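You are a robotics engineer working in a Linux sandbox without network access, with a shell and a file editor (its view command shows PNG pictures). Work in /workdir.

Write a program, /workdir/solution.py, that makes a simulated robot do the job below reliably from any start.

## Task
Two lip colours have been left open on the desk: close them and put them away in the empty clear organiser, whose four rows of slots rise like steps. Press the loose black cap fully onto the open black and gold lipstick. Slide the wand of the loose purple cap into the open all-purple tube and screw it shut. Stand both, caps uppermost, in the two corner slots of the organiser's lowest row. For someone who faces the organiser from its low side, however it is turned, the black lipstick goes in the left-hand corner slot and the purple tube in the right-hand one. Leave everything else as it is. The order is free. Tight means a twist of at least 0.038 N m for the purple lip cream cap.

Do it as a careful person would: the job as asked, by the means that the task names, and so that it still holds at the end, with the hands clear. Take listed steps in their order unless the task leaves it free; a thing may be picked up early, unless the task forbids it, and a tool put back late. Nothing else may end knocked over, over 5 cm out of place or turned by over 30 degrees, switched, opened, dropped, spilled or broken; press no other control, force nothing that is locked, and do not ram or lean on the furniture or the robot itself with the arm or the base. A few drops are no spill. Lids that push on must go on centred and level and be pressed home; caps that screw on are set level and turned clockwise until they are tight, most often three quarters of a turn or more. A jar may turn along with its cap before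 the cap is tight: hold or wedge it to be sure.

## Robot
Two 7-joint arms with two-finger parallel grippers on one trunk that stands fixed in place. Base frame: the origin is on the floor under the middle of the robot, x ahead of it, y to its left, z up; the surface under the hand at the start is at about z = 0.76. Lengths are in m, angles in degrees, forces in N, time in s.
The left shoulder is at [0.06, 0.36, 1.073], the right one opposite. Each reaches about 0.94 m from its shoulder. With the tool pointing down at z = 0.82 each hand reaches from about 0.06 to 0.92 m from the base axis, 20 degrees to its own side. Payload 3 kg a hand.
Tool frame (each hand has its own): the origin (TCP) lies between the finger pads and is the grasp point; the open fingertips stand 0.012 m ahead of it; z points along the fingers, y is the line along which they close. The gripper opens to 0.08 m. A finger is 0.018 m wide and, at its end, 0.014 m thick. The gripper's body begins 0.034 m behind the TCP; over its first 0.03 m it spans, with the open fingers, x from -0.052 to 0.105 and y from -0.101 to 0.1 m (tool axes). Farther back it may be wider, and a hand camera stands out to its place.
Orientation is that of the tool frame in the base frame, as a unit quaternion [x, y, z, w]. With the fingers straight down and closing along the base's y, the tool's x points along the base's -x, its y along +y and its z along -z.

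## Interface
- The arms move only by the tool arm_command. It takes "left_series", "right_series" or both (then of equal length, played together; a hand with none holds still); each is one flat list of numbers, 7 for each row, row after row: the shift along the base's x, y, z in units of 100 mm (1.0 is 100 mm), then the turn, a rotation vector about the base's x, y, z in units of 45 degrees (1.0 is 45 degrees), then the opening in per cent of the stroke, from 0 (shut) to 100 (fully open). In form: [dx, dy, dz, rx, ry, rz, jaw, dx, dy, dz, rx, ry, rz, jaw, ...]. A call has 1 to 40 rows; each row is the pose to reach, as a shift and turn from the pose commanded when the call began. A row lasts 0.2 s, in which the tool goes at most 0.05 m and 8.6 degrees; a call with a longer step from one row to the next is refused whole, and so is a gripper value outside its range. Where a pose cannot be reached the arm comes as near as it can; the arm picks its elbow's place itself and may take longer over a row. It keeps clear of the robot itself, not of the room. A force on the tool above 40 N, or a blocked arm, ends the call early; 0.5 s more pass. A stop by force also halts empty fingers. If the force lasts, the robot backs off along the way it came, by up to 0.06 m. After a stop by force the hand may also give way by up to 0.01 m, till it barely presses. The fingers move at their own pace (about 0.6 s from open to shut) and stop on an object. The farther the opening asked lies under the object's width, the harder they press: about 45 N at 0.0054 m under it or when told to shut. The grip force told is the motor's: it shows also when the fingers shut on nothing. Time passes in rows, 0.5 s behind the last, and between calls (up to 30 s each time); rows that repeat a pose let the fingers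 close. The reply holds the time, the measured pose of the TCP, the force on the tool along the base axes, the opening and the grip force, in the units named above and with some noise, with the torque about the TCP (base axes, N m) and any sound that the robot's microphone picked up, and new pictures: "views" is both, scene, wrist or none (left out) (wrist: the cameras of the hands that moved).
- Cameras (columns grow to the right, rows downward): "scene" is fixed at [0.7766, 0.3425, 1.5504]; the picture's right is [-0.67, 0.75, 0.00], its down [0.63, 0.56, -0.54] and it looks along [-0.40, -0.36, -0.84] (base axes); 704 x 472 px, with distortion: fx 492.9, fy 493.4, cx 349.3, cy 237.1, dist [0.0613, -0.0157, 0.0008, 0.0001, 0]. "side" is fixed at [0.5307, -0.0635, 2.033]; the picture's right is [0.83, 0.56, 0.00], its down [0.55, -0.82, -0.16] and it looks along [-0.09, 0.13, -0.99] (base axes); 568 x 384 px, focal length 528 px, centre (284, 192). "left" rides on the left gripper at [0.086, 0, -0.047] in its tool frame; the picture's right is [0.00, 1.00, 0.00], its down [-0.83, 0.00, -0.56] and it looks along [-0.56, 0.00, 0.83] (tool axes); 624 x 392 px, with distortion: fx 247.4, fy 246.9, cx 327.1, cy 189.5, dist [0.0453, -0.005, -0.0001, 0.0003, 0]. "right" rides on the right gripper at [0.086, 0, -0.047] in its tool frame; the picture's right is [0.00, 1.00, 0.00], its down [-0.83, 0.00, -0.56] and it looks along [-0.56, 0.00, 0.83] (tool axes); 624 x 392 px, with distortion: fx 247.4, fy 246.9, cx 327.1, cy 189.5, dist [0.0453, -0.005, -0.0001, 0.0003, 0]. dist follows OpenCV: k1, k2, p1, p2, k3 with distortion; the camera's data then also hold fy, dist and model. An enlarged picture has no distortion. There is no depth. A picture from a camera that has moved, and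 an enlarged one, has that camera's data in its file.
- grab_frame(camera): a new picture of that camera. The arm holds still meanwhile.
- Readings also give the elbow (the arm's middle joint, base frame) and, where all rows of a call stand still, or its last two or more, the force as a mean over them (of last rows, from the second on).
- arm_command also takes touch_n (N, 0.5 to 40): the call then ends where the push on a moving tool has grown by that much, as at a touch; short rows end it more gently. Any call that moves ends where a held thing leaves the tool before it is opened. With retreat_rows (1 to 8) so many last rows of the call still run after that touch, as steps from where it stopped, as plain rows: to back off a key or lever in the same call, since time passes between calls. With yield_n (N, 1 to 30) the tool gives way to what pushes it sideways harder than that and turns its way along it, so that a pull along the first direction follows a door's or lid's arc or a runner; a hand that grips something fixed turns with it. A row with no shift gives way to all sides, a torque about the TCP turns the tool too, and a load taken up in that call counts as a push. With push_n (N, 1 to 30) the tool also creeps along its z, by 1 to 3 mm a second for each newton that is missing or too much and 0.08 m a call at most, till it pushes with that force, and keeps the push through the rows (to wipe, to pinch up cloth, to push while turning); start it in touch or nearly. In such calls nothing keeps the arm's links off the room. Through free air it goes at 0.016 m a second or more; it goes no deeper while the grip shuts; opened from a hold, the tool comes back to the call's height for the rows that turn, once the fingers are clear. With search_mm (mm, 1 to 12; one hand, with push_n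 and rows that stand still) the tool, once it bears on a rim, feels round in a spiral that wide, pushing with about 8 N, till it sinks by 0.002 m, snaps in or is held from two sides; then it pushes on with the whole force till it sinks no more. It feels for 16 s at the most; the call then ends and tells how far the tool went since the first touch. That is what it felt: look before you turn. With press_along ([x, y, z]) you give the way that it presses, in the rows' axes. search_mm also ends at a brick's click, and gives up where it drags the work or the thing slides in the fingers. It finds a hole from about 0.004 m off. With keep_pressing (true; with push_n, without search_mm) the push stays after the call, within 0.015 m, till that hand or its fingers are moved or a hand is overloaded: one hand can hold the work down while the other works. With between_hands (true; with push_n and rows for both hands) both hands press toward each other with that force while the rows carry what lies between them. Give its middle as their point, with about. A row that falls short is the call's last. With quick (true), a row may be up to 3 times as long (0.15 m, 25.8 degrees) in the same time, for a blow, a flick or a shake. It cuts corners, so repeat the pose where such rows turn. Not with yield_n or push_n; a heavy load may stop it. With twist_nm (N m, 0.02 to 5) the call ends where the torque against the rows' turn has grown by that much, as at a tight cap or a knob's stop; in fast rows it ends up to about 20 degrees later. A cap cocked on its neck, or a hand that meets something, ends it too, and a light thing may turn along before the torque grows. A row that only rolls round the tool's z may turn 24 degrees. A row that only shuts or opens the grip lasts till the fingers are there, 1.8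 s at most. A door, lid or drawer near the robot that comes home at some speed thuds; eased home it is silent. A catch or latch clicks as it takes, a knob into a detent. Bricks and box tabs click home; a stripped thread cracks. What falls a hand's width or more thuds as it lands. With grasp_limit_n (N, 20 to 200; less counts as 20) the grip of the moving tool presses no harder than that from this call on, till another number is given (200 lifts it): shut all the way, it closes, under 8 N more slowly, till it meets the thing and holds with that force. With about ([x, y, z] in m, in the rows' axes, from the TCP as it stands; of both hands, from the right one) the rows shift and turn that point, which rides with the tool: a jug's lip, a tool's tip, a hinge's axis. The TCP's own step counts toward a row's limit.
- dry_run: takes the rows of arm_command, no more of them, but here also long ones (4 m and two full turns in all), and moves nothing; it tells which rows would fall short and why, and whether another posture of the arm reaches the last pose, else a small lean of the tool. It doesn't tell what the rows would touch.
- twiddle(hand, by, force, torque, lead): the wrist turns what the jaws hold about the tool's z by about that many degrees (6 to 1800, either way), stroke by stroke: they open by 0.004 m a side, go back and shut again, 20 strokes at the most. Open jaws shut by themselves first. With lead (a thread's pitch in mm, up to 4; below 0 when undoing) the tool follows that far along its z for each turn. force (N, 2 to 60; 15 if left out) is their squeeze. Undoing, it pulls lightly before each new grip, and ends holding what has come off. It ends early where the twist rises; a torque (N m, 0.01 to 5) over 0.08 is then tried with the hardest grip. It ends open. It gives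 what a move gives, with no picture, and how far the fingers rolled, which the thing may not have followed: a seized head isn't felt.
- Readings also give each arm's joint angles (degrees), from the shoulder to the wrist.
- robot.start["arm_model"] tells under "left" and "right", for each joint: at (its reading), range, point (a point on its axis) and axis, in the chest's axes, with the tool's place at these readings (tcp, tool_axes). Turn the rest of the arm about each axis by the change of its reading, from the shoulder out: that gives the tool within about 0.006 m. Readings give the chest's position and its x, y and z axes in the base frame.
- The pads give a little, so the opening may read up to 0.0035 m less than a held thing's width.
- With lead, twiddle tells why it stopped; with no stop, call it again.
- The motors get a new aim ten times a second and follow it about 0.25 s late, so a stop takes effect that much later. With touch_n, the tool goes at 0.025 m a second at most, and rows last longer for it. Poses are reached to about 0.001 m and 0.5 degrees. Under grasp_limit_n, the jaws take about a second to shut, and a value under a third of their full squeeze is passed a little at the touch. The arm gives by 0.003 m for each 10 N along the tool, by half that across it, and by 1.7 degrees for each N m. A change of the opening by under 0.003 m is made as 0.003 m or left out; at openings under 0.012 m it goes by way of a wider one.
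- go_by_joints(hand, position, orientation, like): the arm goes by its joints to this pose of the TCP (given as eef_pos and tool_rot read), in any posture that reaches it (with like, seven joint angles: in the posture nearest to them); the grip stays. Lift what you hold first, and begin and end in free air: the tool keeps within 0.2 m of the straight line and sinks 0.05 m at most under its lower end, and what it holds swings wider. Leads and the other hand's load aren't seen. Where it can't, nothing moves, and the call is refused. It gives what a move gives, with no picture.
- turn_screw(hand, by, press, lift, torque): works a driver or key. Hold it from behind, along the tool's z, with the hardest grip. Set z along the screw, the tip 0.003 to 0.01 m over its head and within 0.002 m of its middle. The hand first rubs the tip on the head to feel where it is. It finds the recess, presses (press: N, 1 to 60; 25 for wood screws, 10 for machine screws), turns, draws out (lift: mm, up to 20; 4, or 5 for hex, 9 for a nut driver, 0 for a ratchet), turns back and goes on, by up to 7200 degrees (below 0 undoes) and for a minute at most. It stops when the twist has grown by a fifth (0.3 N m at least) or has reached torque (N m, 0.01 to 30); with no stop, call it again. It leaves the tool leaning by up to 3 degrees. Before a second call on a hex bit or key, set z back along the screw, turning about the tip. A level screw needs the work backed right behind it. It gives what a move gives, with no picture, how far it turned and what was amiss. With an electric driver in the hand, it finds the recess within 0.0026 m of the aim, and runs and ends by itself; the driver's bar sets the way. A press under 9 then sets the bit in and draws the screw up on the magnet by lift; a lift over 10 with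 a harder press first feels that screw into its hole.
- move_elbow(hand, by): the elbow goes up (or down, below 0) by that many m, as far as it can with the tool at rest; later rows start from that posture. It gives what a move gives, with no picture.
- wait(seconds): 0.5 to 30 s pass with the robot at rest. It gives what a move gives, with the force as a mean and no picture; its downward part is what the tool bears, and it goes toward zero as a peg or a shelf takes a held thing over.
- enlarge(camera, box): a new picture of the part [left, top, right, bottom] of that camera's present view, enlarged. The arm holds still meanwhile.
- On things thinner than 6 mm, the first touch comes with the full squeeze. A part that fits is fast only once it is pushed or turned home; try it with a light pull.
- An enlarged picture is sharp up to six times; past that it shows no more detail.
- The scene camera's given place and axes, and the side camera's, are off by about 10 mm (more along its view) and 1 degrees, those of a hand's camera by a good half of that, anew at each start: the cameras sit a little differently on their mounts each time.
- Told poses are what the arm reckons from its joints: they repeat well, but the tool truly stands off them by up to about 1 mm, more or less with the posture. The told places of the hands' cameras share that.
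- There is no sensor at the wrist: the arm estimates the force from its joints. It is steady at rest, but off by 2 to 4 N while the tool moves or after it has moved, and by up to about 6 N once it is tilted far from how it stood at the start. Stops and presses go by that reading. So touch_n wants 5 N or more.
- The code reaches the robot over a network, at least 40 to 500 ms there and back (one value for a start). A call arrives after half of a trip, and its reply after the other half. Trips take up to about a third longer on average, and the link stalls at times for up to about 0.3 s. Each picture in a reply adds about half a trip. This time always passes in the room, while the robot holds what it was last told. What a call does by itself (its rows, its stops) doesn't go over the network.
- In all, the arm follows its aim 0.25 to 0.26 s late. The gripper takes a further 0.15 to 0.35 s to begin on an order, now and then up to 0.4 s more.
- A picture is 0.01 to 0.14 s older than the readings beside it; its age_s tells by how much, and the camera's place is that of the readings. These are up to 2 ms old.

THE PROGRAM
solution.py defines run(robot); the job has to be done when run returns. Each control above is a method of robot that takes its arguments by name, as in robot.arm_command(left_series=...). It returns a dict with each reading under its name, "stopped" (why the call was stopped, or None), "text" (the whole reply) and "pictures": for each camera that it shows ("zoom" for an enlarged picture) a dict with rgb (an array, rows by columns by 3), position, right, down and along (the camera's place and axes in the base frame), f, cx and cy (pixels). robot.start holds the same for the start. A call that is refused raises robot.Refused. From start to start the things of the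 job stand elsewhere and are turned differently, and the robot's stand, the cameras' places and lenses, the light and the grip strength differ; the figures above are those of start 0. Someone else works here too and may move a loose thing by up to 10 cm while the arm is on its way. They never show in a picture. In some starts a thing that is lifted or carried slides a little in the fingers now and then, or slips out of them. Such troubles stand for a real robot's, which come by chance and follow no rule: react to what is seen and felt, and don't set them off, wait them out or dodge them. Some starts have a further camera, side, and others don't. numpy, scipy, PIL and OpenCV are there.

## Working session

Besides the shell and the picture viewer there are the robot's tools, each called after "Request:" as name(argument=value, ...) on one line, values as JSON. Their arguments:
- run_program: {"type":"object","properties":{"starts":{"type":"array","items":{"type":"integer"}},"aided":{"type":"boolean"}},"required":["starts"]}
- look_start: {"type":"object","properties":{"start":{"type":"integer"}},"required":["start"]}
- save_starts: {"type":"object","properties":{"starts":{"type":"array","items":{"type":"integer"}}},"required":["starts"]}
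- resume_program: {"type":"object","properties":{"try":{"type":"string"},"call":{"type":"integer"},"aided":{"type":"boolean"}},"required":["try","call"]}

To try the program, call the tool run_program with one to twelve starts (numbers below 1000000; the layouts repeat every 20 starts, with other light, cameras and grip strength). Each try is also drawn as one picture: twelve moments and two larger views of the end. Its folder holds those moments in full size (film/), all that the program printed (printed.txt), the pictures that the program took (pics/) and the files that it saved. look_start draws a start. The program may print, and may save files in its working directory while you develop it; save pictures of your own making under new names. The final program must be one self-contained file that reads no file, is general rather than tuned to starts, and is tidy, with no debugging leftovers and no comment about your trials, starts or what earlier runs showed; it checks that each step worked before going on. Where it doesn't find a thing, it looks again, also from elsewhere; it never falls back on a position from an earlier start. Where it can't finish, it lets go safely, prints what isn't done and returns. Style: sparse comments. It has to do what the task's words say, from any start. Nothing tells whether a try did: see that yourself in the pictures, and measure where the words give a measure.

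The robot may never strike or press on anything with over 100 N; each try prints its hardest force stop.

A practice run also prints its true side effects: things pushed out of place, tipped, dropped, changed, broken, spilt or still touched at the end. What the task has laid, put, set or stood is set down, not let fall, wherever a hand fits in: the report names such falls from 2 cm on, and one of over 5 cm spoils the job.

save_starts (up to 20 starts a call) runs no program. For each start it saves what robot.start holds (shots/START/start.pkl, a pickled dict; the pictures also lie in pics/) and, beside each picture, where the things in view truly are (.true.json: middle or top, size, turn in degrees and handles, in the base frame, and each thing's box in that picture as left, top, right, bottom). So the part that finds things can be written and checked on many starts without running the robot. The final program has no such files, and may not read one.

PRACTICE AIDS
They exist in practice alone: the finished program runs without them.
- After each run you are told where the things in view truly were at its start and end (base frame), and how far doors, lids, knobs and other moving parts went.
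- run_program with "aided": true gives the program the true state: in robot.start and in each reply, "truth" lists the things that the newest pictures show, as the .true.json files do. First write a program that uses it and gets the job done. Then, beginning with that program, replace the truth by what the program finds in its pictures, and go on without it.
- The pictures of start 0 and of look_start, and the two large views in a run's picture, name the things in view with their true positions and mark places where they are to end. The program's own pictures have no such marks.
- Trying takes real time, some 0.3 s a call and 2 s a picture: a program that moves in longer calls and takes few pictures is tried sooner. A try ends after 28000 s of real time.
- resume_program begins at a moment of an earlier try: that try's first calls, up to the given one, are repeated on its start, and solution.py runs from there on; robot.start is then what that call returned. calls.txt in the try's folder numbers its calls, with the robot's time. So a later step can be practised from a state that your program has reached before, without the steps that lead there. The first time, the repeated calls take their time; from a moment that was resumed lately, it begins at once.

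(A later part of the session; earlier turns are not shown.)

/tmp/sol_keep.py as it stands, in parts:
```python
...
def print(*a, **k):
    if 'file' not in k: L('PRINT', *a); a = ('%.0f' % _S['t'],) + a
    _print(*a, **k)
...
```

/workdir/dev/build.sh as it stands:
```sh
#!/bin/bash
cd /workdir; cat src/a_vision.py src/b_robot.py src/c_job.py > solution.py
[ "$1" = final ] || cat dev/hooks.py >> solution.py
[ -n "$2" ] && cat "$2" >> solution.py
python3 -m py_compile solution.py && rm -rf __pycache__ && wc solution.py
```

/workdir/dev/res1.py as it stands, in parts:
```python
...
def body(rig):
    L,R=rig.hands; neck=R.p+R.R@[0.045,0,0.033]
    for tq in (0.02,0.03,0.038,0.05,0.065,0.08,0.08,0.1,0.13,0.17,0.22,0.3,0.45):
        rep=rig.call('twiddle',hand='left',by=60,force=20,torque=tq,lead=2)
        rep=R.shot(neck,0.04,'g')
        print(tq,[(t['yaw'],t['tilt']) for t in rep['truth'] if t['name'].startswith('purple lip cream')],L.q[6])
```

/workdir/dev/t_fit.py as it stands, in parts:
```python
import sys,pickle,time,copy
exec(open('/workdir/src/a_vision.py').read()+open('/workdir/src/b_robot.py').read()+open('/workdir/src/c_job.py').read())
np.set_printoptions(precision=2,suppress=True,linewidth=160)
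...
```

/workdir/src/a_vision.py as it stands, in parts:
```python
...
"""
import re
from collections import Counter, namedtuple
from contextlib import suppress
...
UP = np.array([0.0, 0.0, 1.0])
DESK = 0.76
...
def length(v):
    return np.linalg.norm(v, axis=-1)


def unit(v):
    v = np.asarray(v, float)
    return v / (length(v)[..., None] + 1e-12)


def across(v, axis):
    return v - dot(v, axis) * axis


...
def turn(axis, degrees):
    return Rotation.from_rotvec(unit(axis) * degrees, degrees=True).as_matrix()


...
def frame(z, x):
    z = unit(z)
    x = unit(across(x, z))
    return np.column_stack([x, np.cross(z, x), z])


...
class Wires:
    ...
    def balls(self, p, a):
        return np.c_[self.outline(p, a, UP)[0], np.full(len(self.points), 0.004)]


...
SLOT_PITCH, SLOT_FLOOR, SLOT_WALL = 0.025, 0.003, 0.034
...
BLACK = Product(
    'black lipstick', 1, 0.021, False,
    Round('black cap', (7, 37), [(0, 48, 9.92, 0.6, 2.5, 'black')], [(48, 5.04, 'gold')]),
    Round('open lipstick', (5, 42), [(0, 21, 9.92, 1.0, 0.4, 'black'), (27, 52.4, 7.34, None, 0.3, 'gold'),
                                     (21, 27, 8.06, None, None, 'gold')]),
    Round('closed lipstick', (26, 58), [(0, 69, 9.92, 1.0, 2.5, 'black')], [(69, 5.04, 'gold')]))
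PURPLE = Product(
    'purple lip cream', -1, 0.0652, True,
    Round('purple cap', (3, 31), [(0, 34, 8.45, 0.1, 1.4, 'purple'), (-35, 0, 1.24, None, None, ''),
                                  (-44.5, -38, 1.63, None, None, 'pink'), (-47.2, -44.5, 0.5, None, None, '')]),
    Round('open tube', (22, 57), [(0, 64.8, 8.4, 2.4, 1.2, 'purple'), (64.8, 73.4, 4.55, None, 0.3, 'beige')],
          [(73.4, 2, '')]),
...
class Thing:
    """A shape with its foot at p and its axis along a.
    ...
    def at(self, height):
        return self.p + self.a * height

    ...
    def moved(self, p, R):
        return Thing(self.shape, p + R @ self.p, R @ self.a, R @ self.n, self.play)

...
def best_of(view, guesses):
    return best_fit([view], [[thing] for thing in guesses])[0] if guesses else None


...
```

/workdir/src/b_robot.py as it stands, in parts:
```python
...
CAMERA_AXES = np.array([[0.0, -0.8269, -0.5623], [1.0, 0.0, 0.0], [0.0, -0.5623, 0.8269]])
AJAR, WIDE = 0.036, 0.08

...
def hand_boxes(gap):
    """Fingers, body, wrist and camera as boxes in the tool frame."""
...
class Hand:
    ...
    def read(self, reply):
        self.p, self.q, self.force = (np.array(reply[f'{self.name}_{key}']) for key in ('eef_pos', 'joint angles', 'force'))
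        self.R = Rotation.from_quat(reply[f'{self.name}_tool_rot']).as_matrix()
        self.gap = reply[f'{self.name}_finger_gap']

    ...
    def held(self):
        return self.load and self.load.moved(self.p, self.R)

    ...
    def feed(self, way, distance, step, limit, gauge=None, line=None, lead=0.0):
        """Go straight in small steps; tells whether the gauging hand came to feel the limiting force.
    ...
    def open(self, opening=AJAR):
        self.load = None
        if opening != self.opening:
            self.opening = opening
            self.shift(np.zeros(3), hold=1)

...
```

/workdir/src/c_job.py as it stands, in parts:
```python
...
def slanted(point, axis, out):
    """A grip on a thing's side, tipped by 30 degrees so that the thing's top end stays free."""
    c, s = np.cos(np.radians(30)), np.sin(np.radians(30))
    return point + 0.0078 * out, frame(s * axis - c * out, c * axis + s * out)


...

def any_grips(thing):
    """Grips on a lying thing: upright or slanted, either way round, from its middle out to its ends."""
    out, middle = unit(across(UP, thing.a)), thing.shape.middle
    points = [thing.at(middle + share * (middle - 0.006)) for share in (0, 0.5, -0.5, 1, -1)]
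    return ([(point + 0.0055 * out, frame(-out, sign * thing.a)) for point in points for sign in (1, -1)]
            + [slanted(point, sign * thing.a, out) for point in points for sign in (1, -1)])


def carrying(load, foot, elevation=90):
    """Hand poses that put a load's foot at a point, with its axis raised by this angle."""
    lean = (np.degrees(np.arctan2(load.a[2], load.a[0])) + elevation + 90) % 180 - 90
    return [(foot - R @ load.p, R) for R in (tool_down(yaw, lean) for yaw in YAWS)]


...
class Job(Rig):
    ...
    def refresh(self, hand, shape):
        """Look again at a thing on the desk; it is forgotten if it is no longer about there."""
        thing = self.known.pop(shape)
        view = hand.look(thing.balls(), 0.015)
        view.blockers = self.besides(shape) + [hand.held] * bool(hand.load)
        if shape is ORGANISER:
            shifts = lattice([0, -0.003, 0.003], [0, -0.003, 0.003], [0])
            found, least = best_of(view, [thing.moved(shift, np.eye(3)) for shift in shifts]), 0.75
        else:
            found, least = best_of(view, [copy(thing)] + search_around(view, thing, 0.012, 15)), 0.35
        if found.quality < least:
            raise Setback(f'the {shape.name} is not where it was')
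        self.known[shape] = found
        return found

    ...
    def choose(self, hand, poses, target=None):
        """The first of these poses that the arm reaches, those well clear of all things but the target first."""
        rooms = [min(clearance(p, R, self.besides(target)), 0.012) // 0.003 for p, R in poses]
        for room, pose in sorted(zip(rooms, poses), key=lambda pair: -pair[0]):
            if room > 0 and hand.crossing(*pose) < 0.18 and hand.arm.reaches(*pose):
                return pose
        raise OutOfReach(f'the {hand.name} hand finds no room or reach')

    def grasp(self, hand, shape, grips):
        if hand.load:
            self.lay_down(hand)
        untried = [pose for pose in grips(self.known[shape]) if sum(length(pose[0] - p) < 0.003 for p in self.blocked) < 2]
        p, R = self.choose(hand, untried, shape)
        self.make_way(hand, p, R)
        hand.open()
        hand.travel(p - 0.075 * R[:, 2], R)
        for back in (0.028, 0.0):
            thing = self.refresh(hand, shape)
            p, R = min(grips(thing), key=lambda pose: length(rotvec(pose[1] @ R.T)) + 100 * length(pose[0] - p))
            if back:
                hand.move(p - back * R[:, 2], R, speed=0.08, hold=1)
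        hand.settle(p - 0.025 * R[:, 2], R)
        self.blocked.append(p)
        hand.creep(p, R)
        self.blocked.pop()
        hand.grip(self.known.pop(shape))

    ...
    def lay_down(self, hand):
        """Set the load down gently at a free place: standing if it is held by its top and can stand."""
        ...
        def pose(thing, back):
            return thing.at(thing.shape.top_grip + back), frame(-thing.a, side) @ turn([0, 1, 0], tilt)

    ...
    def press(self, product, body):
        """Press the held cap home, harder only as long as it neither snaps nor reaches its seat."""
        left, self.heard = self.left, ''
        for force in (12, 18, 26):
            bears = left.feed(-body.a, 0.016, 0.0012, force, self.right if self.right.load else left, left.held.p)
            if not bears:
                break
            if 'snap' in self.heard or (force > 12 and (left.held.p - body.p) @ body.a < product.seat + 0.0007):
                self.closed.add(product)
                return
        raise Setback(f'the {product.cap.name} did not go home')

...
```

```bash
cd /workdir; python3 - <<'E'
p='src/a_vision.py'; s=open(p).read()
s=s.replace("np.full(len(self.points), 0.004)]","np.full(len(self.points), 0.002)]")
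open(p,'w').write(s)
p='src/b_robot.py'; s=open(p).read()
s=s.replace("AJAR, WIDE = 0.036, 0.08","AJAR, WIDE = 0.032, 0.08")
open(p,'w').write(s)
p='src/c_job.py'; s=open(p).read()
old=s[s.index("def any_grips(thing):"):s.index("def carrying(")]
new='''def any_grips(thing):
    """Grips on a lying thing: from its middle out to its ends, either way round, upright, slanted or rolled."""
    middle, grips = thing.shape.middle, []
    for roll, share, sign in itertools.product((0, -9, 9), (0, 0.5, -0.5, 1, -1), (1, -1)):
        out = turn(thing.a, roll) @ unit(across(UP, thing.a))
        point = thing.at(middle + share * (middle - 0.006)) + out * (0.0036 if roll else 0)
        grips += [(point + 0.0055 * out, frame(-out, sign * thing.a)), slanted(point, sign * thing.a, out)]
    return grips


'''
s=s.replace(old,new)
s=s.replace("""            found, least = best_of(view, [thing.moved(shift, np.eye(3)) for shift in shifts]), 0.75
""","""            found = best_of(view, [thing.moved(shift, np.eye(3)) for shift in shifts])
            # Most of the walls would also fit one slot farther on.
            rival = best_of(view, [found.moved(SLOT_PITCH * turn(UP, 90 * k) @ found.a, np.eye(3)) for k in range(4)])
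            least = max(0.75, rival.quality - 0.04)
""")
s=s.replace("""        if hand.load:
            self.lay_down(hand)
        untried = [pose for pose in grips(self.known[shape]) if sum(length(pose[0] - p) < 0.003 for p in self.blocked) < 2]
        p, R = self.choose(hand, untried, shape)
""","""        untried = [pose for pose in grips(self.known[shape]) if sum(length(pose[0] - p) < 0.003 for p in self.blocked) < 2]
        p, R = self.choose(hand, untried, shape)
        if hand.load:
            self.lay_down(hand)
""")
s=s.replace("""            bears = left.feed(-body.a, 0.016, 0.0012, force, self.right if self.right.load else left, left.held.p)
            if not bears:
                break
            if 'snap' in self.heard or (force > 12 and (left.held.p - body.p) @ body.a < product.seat + 0.0007):
                self.closed.add(product)
                return
""","""            bears = left.feed(-body.a, 0.02, 0.0012, force, self.right if self.right.load else left, left.held.p)
            seated = bears and force > 12 and (left.held.p - body.p) @ body.a < product.seat + 0.0007
            if seated or 'snap' in self.heard:
                self.closed.add(product)
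                return
            if not bears:
                break
""")
open(p,'w').write(s)
p='src/a_vision.py'; s=open(p).read()
s=s.replace("import re\nfrom coll","import itertools\nimport re\nfrom coll")
open(p,'w').write(s)
E
cat > dev/t_g.py <<'E'
exec(open('/workdir/dev/t_fit.py').read().split("if __name__")[0])
for shape in (BLACK.cap,PURPLE.body):
    t=Thing(shape,[0.5,0,DESK+shape.radius],[1,0,0])
    for p,R in any_grips(t)[0:2]+any_grips(t)[20:22]:
        b=hand_boxes(AJAR); low=p[2]+(b*R[2]).min(1).sum(1).min()-DESK
        l=t.moved(-R.T@p,R.T); print(shape.name,'low %.1f'%(low*1000),'axis at x=0: z=%.1f'%(1000*(l.p[2]-l.p[0]*l.a[2]/l.a[0])))
E
python3 dev/t_g.py
```

```text
black cap low 3.4 axis at x=0: z=5.5
black cap low 2.8 axis at x=0: z=9.0
black cap low 2.4 axis at x=0: z=9.1
black cap low 1.8 axis at x=0: z=13.2
open tube low 1.9 axis at x=0: z=5.5
open tube low 1.3 axis at x=0: z=9.0
open tube low 0.8 axis at x=0: z=9.1
open tube low 0.3 axis at x=0: z=13.2
```

```bash
cd /workdir; python3 - <<'E'
p='src/c_job.py'; s=open(p).read()
old=s[s.index("def any_grips(thing):"):s.index("def carrying(")]
new='''def any_grips(thing):
    """Grips on a lying thing: from its middle out to its ends, either way round, upright, slanted or rolled."""
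    out, middle = unit(across(UP, thing.a)), thing.shape.middle
    ways = [(thing.at(middle + share * (middle - 0.006)), sign * thing.a)
            for share in (0, 0.5, -0.5, 1, -1) for sign in (1, -1)]
    rolled = [turn(thing.a, roll) @ out for roll in (-9, 9)]
    return ([(point + 0.0055 * out, frame(-out, axis)) for point, axis in ways]
            + [slanted(point, axis, out) for point, axis in ways]
            + [(point + 0.0093 * aslant, frame(-aslant, axis)) for point, axis in ways for aslant in rolled])


'''
s=s.replace(old,new)
open(p,'w').write(s)
p='src/a_vision.py'; s=open(p).read()
s=s.replace("import itertools\n","")
open(p,'w').write(s)
E
dev/build.sh dev dev/faults3.py
```

```text
 1425  8346 68491 solution.py
```

Request:
run_program(starts=[9,10,14,1], aided=true)

```text
start 9: the program ran to its end; ended at 406 s after 320 calls; force stops 0; side effects: none; picture: runs/026_start9/film.png
truly, at the start (base frame, m): black lipstick middle [0.579, 0.31, 0.773], turned 2.0 degrees; front row first slot top [0.653, 0.093, 0.763], turned -90.0 degrees; purple lip cream middle [0.487, -0.07, 0.768], turned -90.0 degrees; front row sixth slot top [0.653, -0.032, 0.763], turned -90.0 degrees; black lipstick sleeve middle [0.579, 0.31, 0.8], turned to -0.0 degrees (shut 0.0, open 360.0); black lipstick bullet middle [0.579, 0.31, 0.799], slid to -0.0 (shut 0.0, open 0.011); black lipstick cap middle [0.5, 0.23, 0.784], turned -90.0 degrees; sponge middle [0.62, 0.42, 0.773]; clear lipstick organiser middle [0.69, 0.03, 0.791], turned -90.0 degrees; crusted cream lip oil cap middle [0.759, -0.215, 0.768], turned 81.0 degrees; crusted white lip tint cap middle [0.761, -0.234, 0.766], turned 82.0 degrees; long red black-cap lip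 gloss cap middle [0.765, -0.258, 0.768], turned 83.0 degrees; short pink black-cap lip gloss cap middle [0.748, -0.272, 0.768], turned 83.0 degrees; highlighter middle [0.694, 0.302, 0.767], turned 92.0 degrees; crusted cream lip oil middle [0.783, -0.219, 0.768], turned 81.0 degrees; pink-cap lip gloss cap middle [0.734, -0.29, 0.767], turned 86.0 degrees
truly, at the end (base frame, m): black lipstick middle [0.651, 0.092, 0.776], turned 5.0 degrees; front row first slot top [0.652, 0.092, 0.763], turned -90.0 degrees; purple lip cream middle [0.652, -0.032, 0.8], turned 46.0 degrees; front row sixth slot top [0.652, -0.033, 0.763], turned -90.0 degrees; sponge middle [0.62, 0.42, 0.773]; highlighter middle [0.694, 0.302, 0.767], turned 92.0 degrees; flower-cap lip gloss cap middle [0.7, -0.377, 0.767], turned 16.0 degrees; highlighter middle [0.7, 0.276, 0.767], turned 87.0 degrees; pale pink lemon-print lip gloss cap middle [0.691, -0.436, 0.769], turned 76.0 degrees; pink-cap lip gloss cap middle [0.734, -0.29, 0.767], turned 86.0 degrees; highlighter middle [0.706, 0.25, 0.767], turned 82.0 degrees; flower-cap lip gloss middle [0.706, -0.398, 0.767], turned 16.0 degrees; coral and pink lip tint middle [0.72, -0.385, 0.768], turned -161.0 degrees; frosted-cap lip tint cap middle [0.753, -0.308, 0.769], turned 86.0 degrees; pale pink lemon-print lip gloss middle [0.711, -0.441, 0.769], turned 76.0 degrees; short pink black-cap lip gloss cap middle [0.748, -0.272, 0.768], turned 83.0 degrees
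truly, parts that move: black lipstick sleeve turns from 0 (shut) to 360 (open) degrees: -0 at the start, -0 to -0 on the way, -0 at the end; black lipstick bullet slides from 0 (shut) to 11 (open) mm: -0 at the start, -0 to -0 on the way, -0 at the end; white earphone case lid turns from 0 (shut) to 115 (open) degrees: -0 at the start, -0 to -0 on the way, -0 at the end
38 INJECT knock open lipstick
38 black lipstick: injected
61 black lipstick: the open lipstick is not where it was
115 INJECT move organiser [ 0.02 -0.03  0.  ]
120 black lipstick: the organiser is not where it was
343 INJECT move organiser [0.   0.03 0.  ]
352 purple lip cream: the organiser is not where it was
406 Both are closed and stand in their slots.

start 10: the program ran to its end; ended at 442 s after 338 calls; force stops 0; side effects: none; picture: runs/026_start10/film.png
truly, at the start (base frame, m): black lipstick middle [0.559, 0.142, 0.773], turned 27.0 degrees; front row first slot top [0.603, 0.092, 0.763], turned -90.0 degrees; purple lip cream middle [0.437, -0.07, 0.768], turned -90.0 degrees; front row sixth slot top [0.602, -0.033, 0.763], turned -90.0 degrees; highlighter middle [0.645, 0.302, 0.767], turned 92.0 degrees; highlighter middle [0.65, 0.276, 0.767], turned 87.0 degrees; black lipstick cap middle [0.45, 0.23, 0.784], turned -90.0 degrees; highlighter middle [0.656, 0.25, 0.767], turned 82.0 degrees; sponge middle [0.57, 0.42, 0.773]; black lipstick sleeve middle [0.559, 0.142, 0.8], turned to -0.0 degrees (shut 0.0, open 360.0); black lipstick bullet middle [0.559, 0.142, 0.799], slid to -0.0 (shut 0.0, open 0.011); green highlighter cap middle [0.69, 0.303, 0.767], turned 92.0 degrees; pink highlighter cap middle [0.696, 0.273, 0.767], turned 87.0 degrees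; yellow highlighter cap middle [0.701, 0.243, 0.767], turned 82.0 degrees; pink-cap lip gloss cap middle [0.684, -0.29, 0.767], turned 86.0 degrees; crusted cream lip oil cap middle [0.709, -0.215, 0.768], turned 81.0 degrees
truly, at the end (base frame, m): black lipstick middle [0.555, 0.106, 0.771], turned -9.0 degrees; front row first slot top [0.603, 0.092, 0.763], turned -90.0 degrees; purple lip cream middle [0.602, -0.033, 0.8], turned 45.0 degrees; front row sixth slot top [0.602, -0.033, 0.763], turned -90.0 degrees; sponge middle [0.57, 0.42, 0.773]; highlighter middle [0.645, 0.302, 0.767], turned 92.0 degrees; pale pink lemon-print lip gloss cap middle [0.641, -0.436, 0.769], turned 76.0 degrees; flower-cap lip gloss cap middle [0.65, -0.377, 0.767], turned 15.0 degrees; highlighter middle [0.65, 0.276, 0.767], turned 87.0 degrees; flower-cap lip gloss middle [0.656, -0.399, 0.767], turned 15.0 degrees; highlighter middle [0.656, 0.25, 0.767], turned 82.0 degrees; coral and pink lip tint middle [0.67, -0.385, 0.768], turned -161.0 degrees; pale pink lemon-print lip gloss middle [0.661, -0.441, 0.769], turned 76.0 degrees; pink-cap lip gloss cap middle [0.684, -0.29, 0.767], turned 86.0 degrees; coral and pink lip tint cap middle [0.676, -0.402, 0.768], turned -161.0 degrees; frosted-cap lip tint cap middle [0.703, -0.308, 0.769], turned 86.0 degrees
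truly, parts that move: black lipstick sleeve turns from 0 (shut) to 360 (open) degrees: -0 at the start, -0 to -0 on the way, 0 at the end; black lipstick bullet slides from 0 (shut) to 11 (open) mm: -0 at the start, -0 to -0 on the way, 0 at the end; white earphone case lid turns from 0 (shut) to 115 (open) degrees: -0 at the start, -0 to -0 on the way, -0 at the end
42 INJECT knock open lipstick
42 black lipstick: injected
67 black lipstick: the open lipstick is not where it was
76 black lipstick: neither hand gets at the open lipstick
76 black lipstick: neither hand gets at the open lipstick
76 black lipstick: neither hand gets at the open lipstick
76 black lipstick: neither hand gets at the open lipstick
148 purple lip cream: the purple cap was not seen where it should be
296 INJECT move organiser [0.02 0.   0.  ]
305 purple lip cream: the organiser is not where it was
386 black lipstick: neither hand gets at the open lipstick
395 black lipstick: neither hand gets at the open lipstick
395 black lipstick: neither hand gets at the open lipstick
395 black lipstick: neither hand gets at the open lipstick
442 Not done: black lipstick

start 14: the program ran to its end; ended at 1430 s after 1242 calls; force stops 0; side effects: none; picture: runs/026_start14/film.png
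truly, at the start (base frame, m): black lipstick middle [0.566, 0.081, 0.773], turned -161.0 degrees; front row first slot top [0.703, 0.092, 0.763], turned -90.0 degrees; purple lip cream middle [0.537, -0.07, 0.768], turned -90.0 degrees; front row sixth slot top [0.702, -0.033, 0.763], turned -90.0 degrees; purple lip cream cap middle [0.507, -0.17, 0.768], turned -90.0 degrees; black lipstick cap middle [0.55, 0.23, 0.784], turned -90.0 degrees; pink-cap lip gloss cap middle [0.784, -0.29, 0.767], turned 86.0 degrees; short pink black-cap lip gloss cap middle [0.797, -0.273, 0.768], turned 83.0 degrees; flower-cap lip gloss cap middle [0.75, -0.377, 0.767], turned 15.0 degrees; frosted-cap lip tint cap middle [0.803, -0.308, 0.769], turned 86.0 degrees; crusted white lip tint cap middle [0.811, -0.234, 0.766], turned 82.0 degrees; long red black-cap lip gloss cap middle [0.815, -0.258, 0.768], turned 83.0 degrees; crusted cream lip oil cap middle [0.809, -0.215, 0.768], turned 81.0 degrees; black lipstick sleeve middle [0.566, 0.081, 0.8], turned to -0.0 degrees (shut 0.0, open 360.0); black lipstick bullet middle [0.566, 0.081, 0.799], slid to -0.0 (shut 0.0, open 0.011); coral and pink lip tint middle [0.77, -0.385, 0.768], turned -161.0 degrees
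truly, at the end (base frame, m): black lipstick middle [0.48, 0.021, 0.771], turned 93.0 degrees; front row first slot top [0.703, 0.092, 0.763], turned -90.0 degrees; purple lip cream middle [0.702, -0.033, 0.8], turned 19.0 degrees; front row sixth slot top [0.702, -0.033, 0.763], turned -90.0 degrees; sponge middle [0.67, 0.42, 0.773]; highlighter middle [0.745, 0.302, 0.767], turned 92.0 degrees; flower-cap lip gloss cap middle [0.75, -0.377, 0.767], turned 15.0 degrees; pale pink lemon-print lip gloss cap middle [0.741, -0.436, 0.769], turned 76.0 degrees; highlighter middle [0.75, 0.276, 0.767], turned 87.0 degrees; pink-cap lip gloss cap middle [0.784, -0.29, 0.767], turned 86.0 degrees; flower-cap lip gloss middle [0.756, -0.399, 0.767], turned 15.0 degrees; coral and pink lip tint middle [0.77, -0.385, 0.768], turned -161.0 degrees; highlighter middle [0.756, 0.25, 0.767], turned 82.0 degrees; frosted-cap lip tint cap middle [0.803, -0.308, 0.769], turned 86.0 degrees; pale pink lemon-print lip gloss middle [0.761, -0.441, 0.769], turned 76.0 degrees; short pink black-cap lip gloss cap middle [0.797, -0.273, 0.768], turned 83.0 degrees
truly, parts that move: black lipstick sleeve turns from 0 (shut) to 360 (open) degrees: -0 at the start, -0 to 3.7 on the way, 0.9 at the end; black lipstick bullet slides from 0 (shut) to 11 (open) mm: -0 at the start, -0 to 0.1 on the way, 0 at the end
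43 INJECT knock open lipstick
50 INJECT knock black cap
50 black lipstick: injected
79 black lipstick: the black cap slipped out of the left hand
126 black lipstick: the black cap had to be moved to a free place first
176 black lipstick: the black cap slipped out of the left hand
225 black lipstick: the black cap had to be moved to a free place first
275 black lipstick: the open lipstick is not where it was
396 black lipstick: the black cap kept meeting the rim of the open lipstick
473 black lipstick: the black cap kept meeting the rim of the open lipstick
554 black lipstick: the black cap kept meeting the rim of the open lipstick
635 black lipstick: the black cap kept meeting the rim of the open lipstick
774 purple lip cream: the open tube slipped out of the right hand
796 purple lip cream: the open tube is not where it was
942 INJECT move organiser [ 0.   -0.01  0.  ]
952 purple lip cream: the organiser is not where it was
1139 black lipstick: the black cap kept meeting the rim of the open lipstick
1220 black lipstick: the black cap kept meeting the rim of the open lipstick
1305 black lipstick: the black cap kept meeting the rim of the open lipstick
1390 black lipstick: the black cap kept meeting the rim of the open lipstick
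1430 Not done: black lipstick

start 1: the program ran to its end; ended at 606 s after 507 calls; force stops 0; side effects: none; picture: runs/026_start1/film.png
truly, at the start (base frame, m): black lipstick middle [0.548, 0.164, 0.773], turned -66.0 degrees; front row first slot top [0.603, 0.043, 0.763], turned -90.0 degrees; purple lip cream middle [0.437, -0.12, 0.768], turned -90.0 degrees; front row sixth slot top [0.603, -0.082, 0.763], turned -90.0 degrees; highlighter middle [0.644, 0.252, 0.767], turned 92.0 degrees; black lipstick sleeve middle [0.548, 0.164, 0.8], turned to -0.0 degrees (shut 0.0, open 360.0); highlighter middle [0.65, 0.226, 0.767], turned 87.0 degrees; black lipstick bullet middle [0.548, 0.164, 0.799], slid to -0.0 (shut 0.0, open 0.011); sponge middle [0.57, 0.37, 0.773]; green highlighter cap middle [0.69, 0.253, 0.767], turned 92.0 degrees; highlighter middle [0.656, 0.2, 0.767], turned 82.0 degrees; pink highlighter cap middle [0.696, 0.223, 0.767], turned 87.0 degrees; yellow highlighter cap middle [0.701, 0.193, 0.767], turned 82.0 degrees; small white dish middle [0.73, 0.37, 0.775], turned -90.0 degrees; black lipstick cap middle [0.45, 0.18, 0.784], turned -90.0 degrees; white earphone case lid middle [0.8, 0.175, 0.781], turned to -0.0 degrees (shut 0.0, open 115.0)
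truly, at the end (base frame, m): black lipstick middle [0.602, 0.044, 0.776], turned -109.0 degrees; front row first slot top [0.603, 0.044, 0.763], turned -90.0 degrees; purple lip cream middle [0.6, -0.08, 0.8], turned 44.0 degrees; front row sixth slot top [0.602, -0.081, 0.763], turned -90.0 degrees; sponge middle [0.57, 0.37, 0.773]; pink-cap lip gloss cap middle [0.684, -0.34, 0.767], turned 86.0 degrees; highlighter middle [0.644, 0.252, 0.767], turned 92.0 degrees; flower-cap lip gloss cap middle [0.65, -0.427, 0.767], turned 16.0 degrees; frosted-cap lip tint cap middle [0.703, -0.358, 0.769], turned 86.0 degrees; highlighter middle [0.65, 0.226, 0.767], turned 87.0 degrees; short pink black-cap lip gloss cap middle [0.698, -0.322, 0.768], turned 83.0 degrees; coral and pink lip tint middle [0.67, -0.435, 0.768], turned -161.0 degrees; pale pink lemon-print lip gloss cap middle [0.641, -0.486, 0.769], turned 76.0 degrees; long red black-cap lip gloss cap middle [0.715, -0.308, 0.768], turned 83.0 degrees; flower-cap lip gloss middle [0.656, -0.448, 0.767], turned 16.0 degrees; highlighter middle [0.656, 0.2, 0.767], turned 82.0 degrees
truly, parts that move: black lipstick sleeve turns from 0 (shut) to 360 (open) degrees: -0 at the start, -0 to 0.2 on the way, 0.1 at the end; black lipstick bullet slides from 0 (shut) to 11 (open) mm: -0 at the start, -0 to -0 on the way, 0 at the end; white earphone case lid turns from 0 (shut) to 115 (open) degrees: -0 at the start, -0 to -0 on the way, -0 at the end
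36 INJECT knock open lipstick
42 INJECT knock black cap
42 black lipstick: injected
66 black lipstick: the black cap slipped out of the left hand
108 black lipstick: the black cap had to be moved to a free place first
163 black lipstick: the open lipstick is not where it was
236 black lipstick: the open lipstick had to be moved to a free place first
265 black lipstick: the open lipstick slipped out of the right hand
331 INJECT move organiser [-0.03  0.02  0.  ]
339 black lipstick: the organiser is not where it was
542 INJECT move organiser [ 0.01 -0.01  0.  ]
552 purple lip cream: the organiser is not where it was
606 Both are closed and stand in their slots.
```

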